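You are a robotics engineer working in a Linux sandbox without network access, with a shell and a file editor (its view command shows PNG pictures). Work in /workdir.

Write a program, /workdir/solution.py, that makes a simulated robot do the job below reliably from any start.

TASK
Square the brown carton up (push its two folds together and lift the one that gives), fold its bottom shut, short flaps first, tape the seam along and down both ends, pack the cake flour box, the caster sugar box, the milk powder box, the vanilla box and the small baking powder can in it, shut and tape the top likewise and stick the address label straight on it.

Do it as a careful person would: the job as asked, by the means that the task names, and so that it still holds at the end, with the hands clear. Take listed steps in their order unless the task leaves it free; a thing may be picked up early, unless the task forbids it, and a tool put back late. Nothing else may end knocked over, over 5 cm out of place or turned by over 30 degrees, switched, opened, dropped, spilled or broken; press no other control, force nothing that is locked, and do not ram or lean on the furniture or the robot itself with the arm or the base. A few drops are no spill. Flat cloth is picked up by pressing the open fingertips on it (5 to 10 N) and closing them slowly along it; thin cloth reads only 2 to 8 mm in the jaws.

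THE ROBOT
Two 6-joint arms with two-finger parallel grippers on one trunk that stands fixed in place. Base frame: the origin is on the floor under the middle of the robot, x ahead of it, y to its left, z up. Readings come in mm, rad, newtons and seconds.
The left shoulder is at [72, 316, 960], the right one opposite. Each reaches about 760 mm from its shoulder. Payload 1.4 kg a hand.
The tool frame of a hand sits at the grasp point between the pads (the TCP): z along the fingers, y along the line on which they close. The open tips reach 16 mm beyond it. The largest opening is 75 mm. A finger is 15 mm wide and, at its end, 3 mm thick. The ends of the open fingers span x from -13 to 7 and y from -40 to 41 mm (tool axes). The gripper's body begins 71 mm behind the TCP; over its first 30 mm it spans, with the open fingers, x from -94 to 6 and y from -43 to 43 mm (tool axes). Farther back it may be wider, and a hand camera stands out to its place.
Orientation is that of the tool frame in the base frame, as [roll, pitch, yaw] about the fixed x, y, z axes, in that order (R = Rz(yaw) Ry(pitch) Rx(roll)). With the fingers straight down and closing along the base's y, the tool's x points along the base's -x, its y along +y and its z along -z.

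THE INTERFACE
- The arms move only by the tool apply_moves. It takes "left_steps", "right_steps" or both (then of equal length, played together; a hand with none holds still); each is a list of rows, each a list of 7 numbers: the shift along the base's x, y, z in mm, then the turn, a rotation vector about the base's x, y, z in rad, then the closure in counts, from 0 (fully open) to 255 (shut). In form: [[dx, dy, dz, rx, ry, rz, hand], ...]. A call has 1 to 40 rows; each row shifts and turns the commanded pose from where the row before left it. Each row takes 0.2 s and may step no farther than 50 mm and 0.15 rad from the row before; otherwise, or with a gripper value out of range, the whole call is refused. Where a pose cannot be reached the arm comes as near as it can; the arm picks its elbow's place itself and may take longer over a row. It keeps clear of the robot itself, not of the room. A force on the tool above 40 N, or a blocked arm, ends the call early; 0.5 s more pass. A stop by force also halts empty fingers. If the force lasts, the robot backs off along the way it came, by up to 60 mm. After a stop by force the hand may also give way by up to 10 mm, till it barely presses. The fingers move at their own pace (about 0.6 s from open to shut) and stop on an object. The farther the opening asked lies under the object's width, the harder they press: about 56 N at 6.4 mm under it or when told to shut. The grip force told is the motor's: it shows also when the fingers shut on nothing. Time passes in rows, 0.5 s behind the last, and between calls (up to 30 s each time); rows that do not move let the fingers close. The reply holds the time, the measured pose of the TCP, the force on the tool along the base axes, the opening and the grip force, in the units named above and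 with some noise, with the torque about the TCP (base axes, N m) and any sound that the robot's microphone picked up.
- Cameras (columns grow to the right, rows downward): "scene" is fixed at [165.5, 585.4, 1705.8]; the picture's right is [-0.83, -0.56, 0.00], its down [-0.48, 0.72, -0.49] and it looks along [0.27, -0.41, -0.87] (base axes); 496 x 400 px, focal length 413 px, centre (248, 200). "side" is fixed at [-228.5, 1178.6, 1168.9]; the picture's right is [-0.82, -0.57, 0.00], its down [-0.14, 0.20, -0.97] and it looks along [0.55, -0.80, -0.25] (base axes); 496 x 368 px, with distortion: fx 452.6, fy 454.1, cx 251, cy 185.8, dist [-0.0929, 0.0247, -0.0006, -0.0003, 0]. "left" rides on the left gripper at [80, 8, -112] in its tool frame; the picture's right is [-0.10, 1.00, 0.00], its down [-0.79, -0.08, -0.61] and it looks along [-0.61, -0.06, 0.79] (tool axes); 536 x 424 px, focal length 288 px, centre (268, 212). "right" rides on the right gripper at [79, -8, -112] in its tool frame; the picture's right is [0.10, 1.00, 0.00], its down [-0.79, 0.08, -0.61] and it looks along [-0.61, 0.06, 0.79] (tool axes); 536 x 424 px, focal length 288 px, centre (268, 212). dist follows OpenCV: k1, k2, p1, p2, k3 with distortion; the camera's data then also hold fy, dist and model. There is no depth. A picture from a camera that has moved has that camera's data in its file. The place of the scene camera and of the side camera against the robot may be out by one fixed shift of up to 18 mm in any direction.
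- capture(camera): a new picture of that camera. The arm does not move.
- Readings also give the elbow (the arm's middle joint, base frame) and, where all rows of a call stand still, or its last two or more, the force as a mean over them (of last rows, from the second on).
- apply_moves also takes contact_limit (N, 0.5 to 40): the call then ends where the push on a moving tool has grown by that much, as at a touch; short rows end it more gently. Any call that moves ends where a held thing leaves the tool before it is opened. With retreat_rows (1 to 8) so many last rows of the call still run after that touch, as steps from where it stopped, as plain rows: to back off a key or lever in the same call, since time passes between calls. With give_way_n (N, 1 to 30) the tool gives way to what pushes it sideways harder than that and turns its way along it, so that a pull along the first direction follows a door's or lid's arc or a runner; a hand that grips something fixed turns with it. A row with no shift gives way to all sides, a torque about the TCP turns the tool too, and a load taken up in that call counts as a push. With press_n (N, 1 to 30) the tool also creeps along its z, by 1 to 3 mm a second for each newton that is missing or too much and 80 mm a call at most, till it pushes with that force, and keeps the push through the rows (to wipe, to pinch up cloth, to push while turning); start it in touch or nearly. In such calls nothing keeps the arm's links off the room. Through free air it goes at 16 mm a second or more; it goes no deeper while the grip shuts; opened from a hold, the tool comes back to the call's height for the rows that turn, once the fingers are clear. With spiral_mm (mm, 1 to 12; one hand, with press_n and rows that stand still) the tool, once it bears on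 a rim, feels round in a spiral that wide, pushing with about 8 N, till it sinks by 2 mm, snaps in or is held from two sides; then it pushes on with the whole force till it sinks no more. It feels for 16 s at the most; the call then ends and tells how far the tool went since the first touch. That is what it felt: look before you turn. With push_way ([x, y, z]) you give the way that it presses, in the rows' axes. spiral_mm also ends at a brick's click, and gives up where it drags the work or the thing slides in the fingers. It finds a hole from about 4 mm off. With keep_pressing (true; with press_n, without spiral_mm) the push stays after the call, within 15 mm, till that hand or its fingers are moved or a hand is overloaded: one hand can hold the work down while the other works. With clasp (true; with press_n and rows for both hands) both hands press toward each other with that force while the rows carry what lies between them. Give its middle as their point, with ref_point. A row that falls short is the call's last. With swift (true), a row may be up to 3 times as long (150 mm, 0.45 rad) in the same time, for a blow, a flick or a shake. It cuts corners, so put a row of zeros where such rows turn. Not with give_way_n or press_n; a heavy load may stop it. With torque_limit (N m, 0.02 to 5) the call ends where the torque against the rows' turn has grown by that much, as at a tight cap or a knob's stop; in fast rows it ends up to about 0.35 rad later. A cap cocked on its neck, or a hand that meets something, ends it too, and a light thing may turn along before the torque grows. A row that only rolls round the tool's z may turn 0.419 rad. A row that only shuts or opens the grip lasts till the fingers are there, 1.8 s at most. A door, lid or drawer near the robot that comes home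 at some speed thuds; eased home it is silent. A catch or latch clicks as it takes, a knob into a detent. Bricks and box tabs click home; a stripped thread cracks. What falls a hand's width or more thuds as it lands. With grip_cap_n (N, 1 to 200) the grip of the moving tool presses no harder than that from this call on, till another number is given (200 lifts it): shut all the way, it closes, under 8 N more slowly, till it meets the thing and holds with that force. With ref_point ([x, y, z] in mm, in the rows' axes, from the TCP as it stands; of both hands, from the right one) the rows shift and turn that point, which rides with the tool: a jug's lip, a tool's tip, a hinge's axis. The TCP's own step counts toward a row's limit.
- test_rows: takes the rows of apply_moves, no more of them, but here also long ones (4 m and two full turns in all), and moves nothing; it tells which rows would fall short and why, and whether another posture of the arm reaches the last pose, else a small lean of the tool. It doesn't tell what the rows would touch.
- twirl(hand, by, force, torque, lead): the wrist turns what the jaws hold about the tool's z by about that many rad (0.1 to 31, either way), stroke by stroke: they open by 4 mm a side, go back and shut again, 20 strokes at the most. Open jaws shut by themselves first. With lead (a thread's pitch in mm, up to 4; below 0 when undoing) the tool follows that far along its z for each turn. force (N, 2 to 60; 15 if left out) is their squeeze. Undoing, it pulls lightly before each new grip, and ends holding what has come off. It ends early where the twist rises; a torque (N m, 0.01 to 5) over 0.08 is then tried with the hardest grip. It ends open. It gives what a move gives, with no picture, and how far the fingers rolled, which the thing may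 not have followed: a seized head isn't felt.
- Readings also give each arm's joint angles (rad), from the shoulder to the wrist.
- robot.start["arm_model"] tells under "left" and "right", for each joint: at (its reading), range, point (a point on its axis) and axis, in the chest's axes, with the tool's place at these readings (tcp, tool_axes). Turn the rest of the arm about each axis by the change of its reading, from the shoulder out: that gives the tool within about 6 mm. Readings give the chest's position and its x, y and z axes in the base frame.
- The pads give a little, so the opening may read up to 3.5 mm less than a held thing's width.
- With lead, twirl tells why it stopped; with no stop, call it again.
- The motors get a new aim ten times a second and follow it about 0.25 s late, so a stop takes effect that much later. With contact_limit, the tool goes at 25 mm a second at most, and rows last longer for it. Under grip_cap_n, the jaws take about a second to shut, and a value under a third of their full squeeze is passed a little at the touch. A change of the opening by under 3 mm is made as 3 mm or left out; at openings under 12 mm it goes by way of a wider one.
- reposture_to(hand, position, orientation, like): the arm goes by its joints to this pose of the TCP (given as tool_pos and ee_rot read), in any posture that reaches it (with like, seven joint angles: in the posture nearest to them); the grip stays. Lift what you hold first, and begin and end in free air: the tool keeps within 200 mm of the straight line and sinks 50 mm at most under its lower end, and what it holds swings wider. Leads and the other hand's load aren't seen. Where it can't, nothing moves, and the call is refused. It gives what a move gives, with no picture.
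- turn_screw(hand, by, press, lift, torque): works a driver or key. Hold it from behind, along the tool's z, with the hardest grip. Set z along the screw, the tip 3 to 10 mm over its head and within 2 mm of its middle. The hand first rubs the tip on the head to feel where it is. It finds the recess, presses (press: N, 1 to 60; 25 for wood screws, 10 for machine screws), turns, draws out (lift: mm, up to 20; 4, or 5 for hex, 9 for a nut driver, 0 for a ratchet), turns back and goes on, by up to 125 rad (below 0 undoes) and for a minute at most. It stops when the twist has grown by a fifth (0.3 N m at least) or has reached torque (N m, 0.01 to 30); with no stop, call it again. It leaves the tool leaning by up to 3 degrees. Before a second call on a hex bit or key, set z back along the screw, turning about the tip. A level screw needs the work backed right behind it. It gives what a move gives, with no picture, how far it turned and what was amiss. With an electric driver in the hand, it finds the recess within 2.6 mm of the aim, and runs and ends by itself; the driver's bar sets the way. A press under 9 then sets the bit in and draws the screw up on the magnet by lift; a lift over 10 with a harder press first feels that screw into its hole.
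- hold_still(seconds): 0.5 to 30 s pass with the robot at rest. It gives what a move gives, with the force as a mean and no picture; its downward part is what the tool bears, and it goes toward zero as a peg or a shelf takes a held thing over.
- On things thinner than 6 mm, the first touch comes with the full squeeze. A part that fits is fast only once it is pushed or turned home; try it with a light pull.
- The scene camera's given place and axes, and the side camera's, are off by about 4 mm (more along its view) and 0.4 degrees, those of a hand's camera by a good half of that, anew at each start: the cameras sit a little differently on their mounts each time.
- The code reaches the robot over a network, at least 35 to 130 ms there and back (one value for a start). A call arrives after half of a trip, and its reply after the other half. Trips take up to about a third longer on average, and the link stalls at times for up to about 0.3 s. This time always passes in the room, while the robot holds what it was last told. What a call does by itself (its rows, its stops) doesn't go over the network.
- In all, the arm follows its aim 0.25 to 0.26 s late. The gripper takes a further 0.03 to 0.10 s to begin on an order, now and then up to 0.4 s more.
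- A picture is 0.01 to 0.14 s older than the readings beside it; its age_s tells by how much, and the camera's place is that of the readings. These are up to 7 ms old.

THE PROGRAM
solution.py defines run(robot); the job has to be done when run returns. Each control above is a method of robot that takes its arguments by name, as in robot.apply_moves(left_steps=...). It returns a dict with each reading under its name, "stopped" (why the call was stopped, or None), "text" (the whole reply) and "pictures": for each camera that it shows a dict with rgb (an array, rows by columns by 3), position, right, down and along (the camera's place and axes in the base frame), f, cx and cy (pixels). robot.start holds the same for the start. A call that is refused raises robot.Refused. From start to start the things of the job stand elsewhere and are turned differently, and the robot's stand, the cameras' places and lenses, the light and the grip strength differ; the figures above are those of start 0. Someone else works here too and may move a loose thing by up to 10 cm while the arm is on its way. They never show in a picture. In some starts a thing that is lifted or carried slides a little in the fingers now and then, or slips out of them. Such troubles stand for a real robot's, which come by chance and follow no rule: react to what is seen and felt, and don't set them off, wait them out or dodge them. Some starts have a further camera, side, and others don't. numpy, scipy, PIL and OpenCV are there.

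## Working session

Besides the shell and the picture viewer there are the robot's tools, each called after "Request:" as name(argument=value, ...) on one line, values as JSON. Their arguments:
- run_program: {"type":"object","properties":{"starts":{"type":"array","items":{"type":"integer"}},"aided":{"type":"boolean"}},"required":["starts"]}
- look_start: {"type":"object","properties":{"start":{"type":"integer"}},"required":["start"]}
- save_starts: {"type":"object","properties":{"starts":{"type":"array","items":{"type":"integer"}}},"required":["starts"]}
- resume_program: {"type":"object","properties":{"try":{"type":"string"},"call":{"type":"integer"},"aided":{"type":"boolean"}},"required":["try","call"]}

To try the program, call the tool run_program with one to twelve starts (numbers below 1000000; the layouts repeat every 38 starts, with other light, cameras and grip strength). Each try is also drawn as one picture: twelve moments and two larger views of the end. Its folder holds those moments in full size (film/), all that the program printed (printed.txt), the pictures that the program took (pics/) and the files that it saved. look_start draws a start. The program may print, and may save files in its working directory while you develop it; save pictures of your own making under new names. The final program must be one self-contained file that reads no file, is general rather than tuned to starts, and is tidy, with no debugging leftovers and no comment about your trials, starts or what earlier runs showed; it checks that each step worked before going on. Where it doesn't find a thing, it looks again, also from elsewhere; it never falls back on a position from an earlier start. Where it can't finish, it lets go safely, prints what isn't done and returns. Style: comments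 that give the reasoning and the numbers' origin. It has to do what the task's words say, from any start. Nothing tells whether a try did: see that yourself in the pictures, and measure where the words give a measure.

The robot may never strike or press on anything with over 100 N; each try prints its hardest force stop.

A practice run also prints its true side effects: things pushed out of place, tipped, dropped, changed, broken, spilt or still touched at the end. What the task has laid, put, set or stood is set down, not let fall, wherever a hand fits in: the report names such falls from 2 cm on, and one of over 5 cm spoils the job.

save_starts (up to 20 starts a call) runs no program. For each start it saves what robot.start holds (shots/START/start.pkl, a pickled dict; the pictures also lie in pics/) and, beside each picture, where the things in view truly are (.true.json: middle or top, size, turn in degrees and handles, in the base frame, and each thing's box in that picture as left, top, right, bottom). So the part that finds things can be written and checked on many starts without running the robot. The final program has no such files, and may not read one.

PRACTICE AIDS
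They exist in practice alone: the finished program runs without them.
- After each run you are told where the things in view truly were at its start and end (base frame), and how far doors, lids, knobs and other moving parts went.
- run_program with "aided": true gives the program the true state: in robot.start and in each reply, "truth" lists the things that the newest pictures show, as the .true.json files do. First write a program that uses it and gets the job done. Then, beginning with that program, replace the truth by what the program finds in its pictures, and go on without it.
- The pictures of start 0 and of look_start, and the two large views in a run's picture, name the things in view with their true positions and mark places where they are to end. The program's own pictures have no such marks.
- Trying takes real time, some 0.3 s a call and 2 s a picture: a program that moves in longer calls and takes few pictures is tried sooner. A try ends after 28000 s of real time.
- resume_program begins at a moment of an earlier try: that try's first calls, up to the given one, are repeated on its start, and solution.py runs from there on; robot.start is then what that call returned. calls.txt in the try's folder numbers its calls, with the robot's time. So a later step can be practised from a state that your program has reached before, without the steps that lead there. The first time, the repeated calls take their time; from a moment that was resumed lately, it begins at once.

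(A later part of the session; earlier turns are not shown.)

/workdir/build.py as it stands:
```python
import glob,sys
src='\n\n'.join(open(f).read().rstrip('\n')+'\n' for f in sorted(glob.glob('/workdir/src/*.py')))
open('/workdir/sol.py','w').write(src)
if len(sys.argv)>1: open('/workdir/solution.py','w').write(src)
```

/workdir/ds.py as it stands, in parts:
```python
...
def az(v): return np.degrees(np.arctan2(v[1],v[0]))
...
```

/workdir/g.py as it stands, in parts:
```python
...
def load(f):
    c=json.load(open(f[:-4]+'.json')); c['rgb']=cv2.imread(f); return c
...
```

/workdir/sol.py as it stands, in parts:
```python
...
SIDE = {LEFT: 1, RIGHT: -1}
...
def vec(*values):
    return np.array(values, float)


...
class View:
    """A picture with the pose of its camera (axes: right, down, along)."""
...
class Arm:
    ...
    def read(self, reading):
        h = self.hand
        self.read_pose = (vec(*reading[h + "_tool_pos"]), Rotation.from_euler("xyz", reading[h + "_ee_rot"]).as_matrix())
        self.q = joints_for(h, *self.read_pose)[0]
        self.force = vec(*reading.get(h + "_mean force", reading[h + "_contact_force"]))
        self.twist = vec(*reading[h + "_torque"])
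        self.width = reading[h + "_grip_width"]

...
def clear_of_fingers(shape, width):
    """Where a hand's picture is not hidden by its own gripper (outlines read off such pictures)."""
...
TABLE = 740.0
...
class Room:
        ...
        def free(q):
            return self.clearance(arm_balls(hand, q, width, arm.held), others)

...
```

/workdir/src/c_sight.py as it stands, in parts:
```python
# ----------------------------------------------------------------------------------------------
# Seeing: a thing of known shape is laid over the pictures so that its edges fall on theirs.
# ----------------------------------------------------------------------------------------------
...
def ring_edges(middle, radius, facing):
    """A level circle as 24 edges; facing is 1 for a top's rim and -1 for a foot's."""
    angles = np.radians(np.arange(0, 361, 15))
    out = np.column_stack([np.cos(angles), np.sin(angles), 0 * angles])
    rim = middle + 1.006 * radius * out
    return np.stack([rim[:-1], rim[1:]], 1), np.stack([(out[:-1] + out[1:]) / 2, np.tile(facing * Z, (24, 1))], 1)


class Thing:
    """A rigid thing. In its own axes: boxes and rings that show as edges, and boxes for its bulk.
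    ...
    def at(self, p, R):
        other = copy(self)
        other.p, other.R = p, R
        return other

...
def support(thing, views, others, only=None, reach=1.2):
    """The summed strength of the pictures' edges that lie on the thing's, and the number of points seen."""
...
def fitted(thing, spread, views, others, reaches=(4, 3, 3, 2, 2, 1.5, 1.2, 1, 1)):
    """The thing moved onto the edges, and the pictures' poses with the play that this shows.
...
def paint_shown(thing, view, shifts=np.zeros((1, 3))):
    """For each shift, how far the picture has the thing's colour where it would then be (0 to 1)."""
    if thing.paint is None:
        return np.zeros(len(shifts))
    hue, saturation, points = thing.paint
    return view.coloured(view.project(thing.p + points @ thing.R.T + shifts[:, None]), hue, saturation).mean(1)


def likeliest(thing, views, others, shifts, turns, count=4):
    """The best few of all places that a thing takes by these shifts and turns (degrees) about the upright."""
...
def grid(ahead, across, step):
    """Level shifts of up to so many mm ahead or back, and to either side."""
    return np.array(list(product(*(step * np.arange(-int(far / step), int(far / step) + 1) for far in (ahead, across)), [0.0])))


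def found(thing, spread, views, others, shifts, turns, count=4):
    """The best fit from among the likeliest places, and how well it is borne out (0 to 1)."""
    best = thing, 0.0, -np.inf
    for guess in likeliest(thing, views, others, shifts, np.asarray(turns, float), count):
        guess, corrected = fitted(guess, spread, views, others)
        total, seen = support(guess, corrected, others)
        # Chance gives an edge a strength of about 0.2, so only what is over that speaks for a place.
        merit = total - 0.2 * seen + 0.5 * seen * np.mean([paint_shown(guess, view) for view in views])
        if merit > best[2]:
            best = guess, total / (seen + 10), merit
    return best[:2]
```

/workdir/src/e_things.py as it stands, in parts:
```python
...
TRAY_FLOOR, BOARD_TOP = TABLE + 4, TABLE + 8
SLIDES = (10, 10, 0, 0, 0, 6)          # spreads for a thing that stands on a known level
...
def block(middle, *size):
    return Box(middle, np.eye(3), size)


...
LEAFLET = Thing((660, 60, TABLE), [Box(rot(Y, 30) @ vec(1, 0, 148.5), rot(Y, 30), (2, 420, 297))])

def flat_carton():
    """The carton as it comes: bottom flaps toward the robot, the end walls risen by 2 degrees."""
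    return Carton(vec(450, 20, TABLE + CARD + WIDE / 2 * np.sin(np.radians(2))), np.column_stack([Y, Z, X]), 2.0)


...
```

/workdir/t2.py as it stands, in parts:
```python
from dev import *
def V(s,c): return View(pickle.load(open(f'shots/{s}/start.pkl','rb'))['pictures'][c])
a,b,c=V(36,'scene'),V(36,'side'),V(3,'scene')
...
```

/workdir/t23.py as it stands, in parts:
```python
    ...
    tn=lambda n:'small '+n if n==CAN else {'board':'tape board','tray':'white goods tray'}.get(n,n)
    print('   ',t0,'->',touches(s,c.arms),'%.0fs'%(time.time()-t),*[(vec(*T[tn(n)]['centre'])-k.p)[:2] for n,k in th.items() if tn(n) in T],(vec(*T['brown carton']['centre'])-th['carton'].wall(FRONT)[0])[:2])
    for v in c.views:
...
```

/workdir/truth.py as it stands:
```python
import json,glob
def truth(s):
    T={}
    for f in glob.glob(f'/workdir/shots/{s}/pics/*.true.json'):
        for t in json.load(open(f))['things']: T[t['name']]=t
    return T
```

```bash
cd /workdir; python3 - <<'E'
s=open('/workdir/src/c_sight.py').read()
s=s.replace('''    """A level circle as 24 edges; facing is 1 for a top's rim and -1 for a foot's."""
    angles = np.radians(np.arange(0, 361, 15))
    out = np.column_stack([np.cos(angles), np.sin(angles), 0 * angles])
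    rim = middle + 1.006 * radius * out
    return np.stack([rim[:-1], rim[1:]], 1), np.stack([(out[:-1] + out[1:]) / 2, np.tile(facing * Z, (24, 1))], 1)
''','''    """A level circle as edges of some 6 mm; facing is 1 for a top's rim and -1 for a foot's."""
    count = int(radius)
    angles = np.linspace(0, 2 * np.pi, count + 1)
    out = np.column_stack([np.cos(angles), np.sin(angles), 0 * angles])
    rim = middle + radius / np.cos(np.pi / count) * out
    return np.stack([rim[:-1], rim[1:]], 1), np.stack([(out[:-1] + out[1:]) / 2, np.tile(facing * Z, (count, 1))], 1)
''')
a=s.index("def found(")
s=s[:a]+'''def merit(thing, views, others):
    """How well the pictures bear a thing out. Chance gives up to 0.4 or so; little in view counts as little."""
    total, seen = np.transpose([support(thing, [view], others) for view in views])
    colour = seen @ [paint_shown(thing, view)[0] for view in views]
    return (total.sum() if thing.paint is None else 0.6 * total.sum() + 0.7 * colour) / (seen.sum() + 15)


def found(thing, spread, views, others, shifts, turns, count=4):
    """The best fit from among the likeliest places, and its merit."""
    guesses = likeliest(thing, views, others, shifts, np.asarray(turns, float), count)
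    fits = [fitted(guess, spread, views, others) for guess in guesses]
    return max(((guess, merit(guess, corrected, others)) for guess, corrected in fits), key=lambda fit: fit[1])
'''
open('/workdir/src/c_sight.py','w').write(s)
s=open('/workdir/src/e_things.py').read()
s=s.replace('''

def flat_carton''','''TABLE_EDGE = Thing((290, 0, TABLE), [block(0 * Z, 0.2, 900, 0.2)])
FEEDER = Thing((420, -450, BOARD_TOP + 37), [block(0 * Z, 107, 119, 73)])
LABEL = Thing((390, -450, BOARD_TOP + 75), [block(0 * Z, 114, 76, 0.4)])
# The tape gun lies on its side: x from the handle to the roller, z up. Tape runs from the roll over the roller.
ROLL, ROLLER, HANDLE = vec(35.5, 9.3, 0), vec(142, -50, 0), vec(-87.5, -17, 0)
GUN = Thing((480, -300, BOARD_TOP + 29), [block(HANDLE, 127, 21, 28)],
            [(ROLL + 23.7 * Z, 53, 1), (ROLL + 23.7 * Z, 37.4, 1), (ROLLER + 24 * Z, 12, 1)],
            [block(HANDLE, 127, 22, 28), block(ROLL, 100, 100, 58), block(vec(115, -38, 0), 78, 48, 56)],
            (0, 0.3, np.array([ROLL + vec(x, y, 24) for x, y in product((-18, 18), repeat=2)]
                              + [HANDLE + vec(x, 0, 10) for x in (-50, -17, 17, 50)])))


def flat_carton''')
open('/workdir/src/e_things.py','w').write(s)
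E
python3 build.py
cat > t26.py <<'E'
from ds import *
out={}
for s in range(int(sys.argv[1]),38,2):
    st=pickle.load(open(f'shots/{s}/start.pkl','rb')); V=[]; T=TT.truth(s)
    for k,P in st['pictures'].items():
        v=View(P); v.doubt=np.diag(np.repeat([3,.03 if k in SIDE else .008],3)**2.)
        if k in SIDE: v.free=clear_of_fingers(v.free.shape,75)
        if 'dist' in P:
            K=np.array([[P['f'],0,v.centre[0]],[0,P['fy'],v.centre[1]],[0,0,1]]); K2=K.copy(); K2[1,1]=P['f']; v.rgb=cv2.undistort(v.rgb,K,np.array(P['dist']),None,K2)
        V.append(v)
    cx=T['brown carton']['centre'][0]
    l,q=found(LEAFLET.at(vec(cx+220,60,740),np.eye(3)),SLIDES,V,[],grid(80,200,8),range(-27,28,3),6)
    e,q2=found(TABLE_EDGE.at(vec(cx-170,0,740),np.eye(3)),(10,0,0,0,0,1),V,[],grid(70,0,4),[0],3)
    print(s,'leaf',l.p[:2],'%.0f q%.2f'%(az(l.R[:,0]),q),'edge %.0f q%.2f'%(e.p[0],q2),'carton',cx,'depth %.0f'%(l.p[0]-e.p[0])); out[s]=(l,e)
pickle.dump(out,open(f'v/lay{sys.argv[1]}.pkl','wb'))
E
export OPENBLAS_NUM_THREADS=1 OMP_NUM_THREADS=1; (python3 t26.py 0 > /tmp/o1 &  python3 t26.py 1 > /tmp/o2; wait; cat /tmp/o1 /tmp/o2 | sort -n)
```

```text
0 leaf [767.3  61.8] 7 q0.71 edge 352 q0.63 carton 504.0 depth 415
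1 leaf [556.7  79.6] -1 q0.57 edge 184 q0.45 carton 369.0 depth 372
2 leaf [603.5 -30.4] -2 q0.59 edge 179 q0.70 carton 401.0 depth 424
3 leaf [637.8  97. ] 2 q0.65 edge 286 q0.68 carton 447.0 depth 352
4 leaf [718.7  13.3] -9 q0.65 edge 291 q0.66 carton 515.0 depth 428
5 leaf [680.1  53.8] 1 q0.65 edge 288 q0.70 carton 459.0 depth 392
6 leaf [648.2  14.3] -3 q0.54 edge 240 q0.54 carton 398.0 depth 408
7 leaf [677.2 135.4] -8 q0.57 edge 232 q0.40 carton 445.0 depth 445
8 leaf [696.5  27.1] -4 q0.59 edge 281 q0.57 carton 513.0 depth 415
10 leaf [748.8  56.4] -11 q0.49 edge 334 q0.80 carton 501.0 depth 415
12 leaf [673.8   1.6] 11 q0.60 edge 240 q0.64 carton 452.0 depth 434
14 leaf [679.8  83.1] 6 q0.57 edge 245 q0.55 carton 470.0 depth 435
16 leaf [625.  166.1] -16 q0.52 edge 230 q0.43 carton 431.0 depth 395
18 leaf [612.8 -10.1] 0 q0.58 edge 176 q0.40 carton 338.0 depth 437
20 leaf [597.  85.] -1 q0.58 edge 176 q0.43 carton 415.0 depth 421
22 leaf [543.1  14.2] -3 q0.52 edge 220 q0.50 carton 365.0 depth 324
24 leaf [662.1 -14.9] -9 q0.63 edge 228 q0.74 carton 422.0 depth 434
26 leaf [746.6  50.4] -11 q0.66 edge 328 q0.58 carton 503.0 depth 419
28 leaf [676.8  17.7] 2 q0.61 edge 245 q0.54 carton 425.0 depth 432
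30 leaf [689.7 -59.1] 8 q0.61 edge 280 q0.53 carton 469.0 depth 409
32 leaf [736.6  20. ] 1 q0.53 edge 278 q0.51 carton 476.0 depth 458
34 leaf [752.5 152.6] -16 q0.56 edge 334 q0.63 carton 547.0 depth 418
36 leaf [617.3  24.4] 7 q0.68 edge 293 q0.66 carton 423.0 depth 324Traceback (most recent call last):
  File "/workdir/t26.py", line 11, in <module>
    cx=T['brown carton']['centre'][0]
       ~^^^^^^^^^^^^^^^^
KeyError: 'brown carton'
```

```bash
cd /workdir && ls -la . src && wc -l src/*.py ex.py ex2.py dev.py
```

```text
.:
total 98532
drwxr-xr-x  9 agent agent     4096 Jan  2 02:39 .
drwxr-xr-x 22 root  root      4096 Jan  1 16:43 ..
drwxr-xr-x  2 agent agent     4096 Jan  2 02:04 __pycache__
-rw-r--r--  1 agent agent     4069 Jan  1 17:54 ba.py
-rw-r--r--  1 agent agent   629410 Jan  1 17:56 ba_008_start3.pkl
-rw-r--r--  1 agent agent   507129 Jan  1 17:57 ba_008_start36.pkl
-rw-r--r--  1 agent agent 41961207 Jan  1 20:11 big3.pkl
-rw-r--r--  1 agent agent 57047449 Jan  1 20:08 big36.pkl
-rw-r--r--  1 agent agent     1607 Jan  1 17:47 boxfit.py
-rw-r--r--  1 agent agent      217 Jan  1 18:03 build.py
-rw-r--r--  1 agent agent      536 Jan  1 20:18 crop.py
-rw-r--r--  1 agent agent     7122 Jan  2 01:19 dev.py
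-rw-r--r--  1 agent agent     2873 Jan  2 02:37 ds.py
-rw-r--r--  1 agent agent    15168 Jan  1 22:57 ex.py
-rw-r--r--  1 agent agent    16993 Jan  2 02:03 ex2.py
-rw-r--r--  1 agent agent     1323 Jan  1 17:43 g.py
-rw-r--r--  1 agent agent     4841 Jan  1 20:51 geo.py
-rw-r--r--  1 agent agent     1048 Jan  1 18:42 gshape.py
-rw-r--r--  1 agent agent      428 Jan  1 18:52 kfit.py
-rw-r--r--  1 agent agent     1006 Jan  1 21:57 kfit2.py
-rw-r--r--  1 agent agent      702 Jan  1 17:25 kin.py
-rw-r--r--  1 agent agent      760 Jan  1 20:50 lagf.py
-rw-r--r--  1 agent agent      815 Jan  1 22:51 last.py
-rw-r--r--  1 agent agent     6226 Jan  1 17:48 lib0.py
-rw-r--r--  1 agent agent     2173 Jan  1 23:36 mock.py
-rw-r--r--  1 agent agent      859 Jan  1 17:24 montage.py
-rw-r--r--  1 agent agent      562 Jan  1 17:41 mv.py
drwxr-xr-x  2 agent agent     4096 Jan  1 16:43 pics
-rw-r--r--  1 agent agent      764 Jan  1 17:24 rect.py
drwxr-xr-x 79 agent agent     4096 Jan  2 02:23 runs
drwxr-xr-x 40 agent agent     4096 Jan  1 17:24 shots
-rw-r--r--  1 agent agent      860 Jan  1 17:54 sid.py
-rw-r--r--  1 agent agent   373948 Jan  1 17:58 sid2.pkl
-rw-r--r--  1 agent agent     2910 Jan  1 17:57 sid2.py
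-rw-r--r--  1 agent agent    55349 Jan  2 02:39 sol.py
-rw-r--r--  1 agent agent     1352 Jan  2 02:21 solution.py
drwxr-xr-x  2 agent agent     4096 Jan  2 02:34 src
drwxr-xr-x  3 agent agent     4096 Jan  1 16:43 start0
-rw-r--r--  1 agent agent      257 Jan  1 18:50 t1.py
-rw-r--r--  1 agent agent      418 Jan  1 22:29 t10.py
-rw-r--r--  1 agent agent      451 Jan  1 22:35 t11.py
-rw-r--r--  1 agent agent      833 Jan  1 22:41 t12.py
-rw-r--r--  1 agent agent     1015 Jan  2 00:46 t13.py
-rw-r--r--  1 agent agent      781 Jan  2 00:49 t14.py
-rw-r--r--  1 agent agent      636 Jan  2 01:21 t15.py
-rw-r--r--  1 agent agent      672 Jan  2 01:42 t16.py
-rw-r--r--  1 agent agent      761 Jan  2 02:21 t17.py
-rw-r--r--  1 agent agent      268 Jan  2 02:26 t18.py
-rw-r--r--  1 agent agent      171 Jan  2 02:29 t19.py
-rw-r--r--  1 agent agent      381 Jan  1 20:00 t2.py
-rw-r--r--  1 agent agent      451 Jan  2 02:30 t20.py
-rw-r--r--  1 agent agent     1271 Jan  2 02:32 t21.py
-rw-r--r--  1 agent agent      967 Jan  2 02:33 t22.py
-rw-r--r--  1 agent agent     1375 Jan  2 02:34 t23.py
-rw-r--r--  1 agent agent     1158 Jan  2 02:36 t24.py
-rw-r--r--  1 agent agent     1185 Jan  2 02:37 t25.py
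-rw-r--r--  1 agent agent      970 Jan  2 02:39 t26.py
-rw-r--r--  1 agent agent     1455 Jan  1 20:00 t3.py
-rw-r--r--  1 agent agent     1060 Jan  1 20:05 t4.py
-rw-r--r--  1 agent agent     1336 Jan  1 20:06 t5.py
-rw-r--r--  1 agent agent      649 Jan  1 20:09 t6.py
-rw-r--r--  1 agent agent     1248 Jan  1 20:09 t7.py
-rw-r--r--  1 agent agent     1246 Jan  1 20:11 t7b.py
-rw-r--r--  1 agent agent      452 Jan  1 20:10 t8.py
-rw-r--r--  1 agent agent      494 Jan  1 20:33 t9.py
-rw-r--r--  1 agent agent     1184 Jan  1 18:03 t_cal.py
-rw-r--r--  1 agent agent      179 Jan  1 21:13 truth.py
drwxr-xr-x  2 agent agent     4096 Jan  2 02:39 v

src:
total 76
drwxr-xr-x 2 agent agent  4096 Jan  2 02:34 .
drwxr-xr-x 9 agent agent  4096 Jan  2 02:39 ..
-rw-r--r-- 1 agent agent  8955 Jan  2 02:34 a_base.py
-rw-r--r-- 1 agent agent 12677 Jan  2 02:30 b_robot.py
-rw-r--r-- 1 agent agent  5886 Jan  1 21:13 b_room.py
-rw-r--r-- 1 agent agent 10228 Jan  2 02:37 c_calib.py
-rw-r--r-- 1 agent agent 11708 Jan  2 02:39 c_sight.py
-rw-r--r-- 1 agent agent  3026 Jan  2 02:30 d_carton.py
-rw-r--r-- 1 agent agent  2857 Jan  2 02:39 e_things.py
  201 src/a_base.py
  250 src/b_robot.py
  118 src/b_room.py
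  189 src/c_calib.py
  216 src/c_sight.py
   61 src/d_carton.py
   45 src/e_things.py
  220 ex.py
  230 ex2.py
  127 dev.py
 1657 total
```

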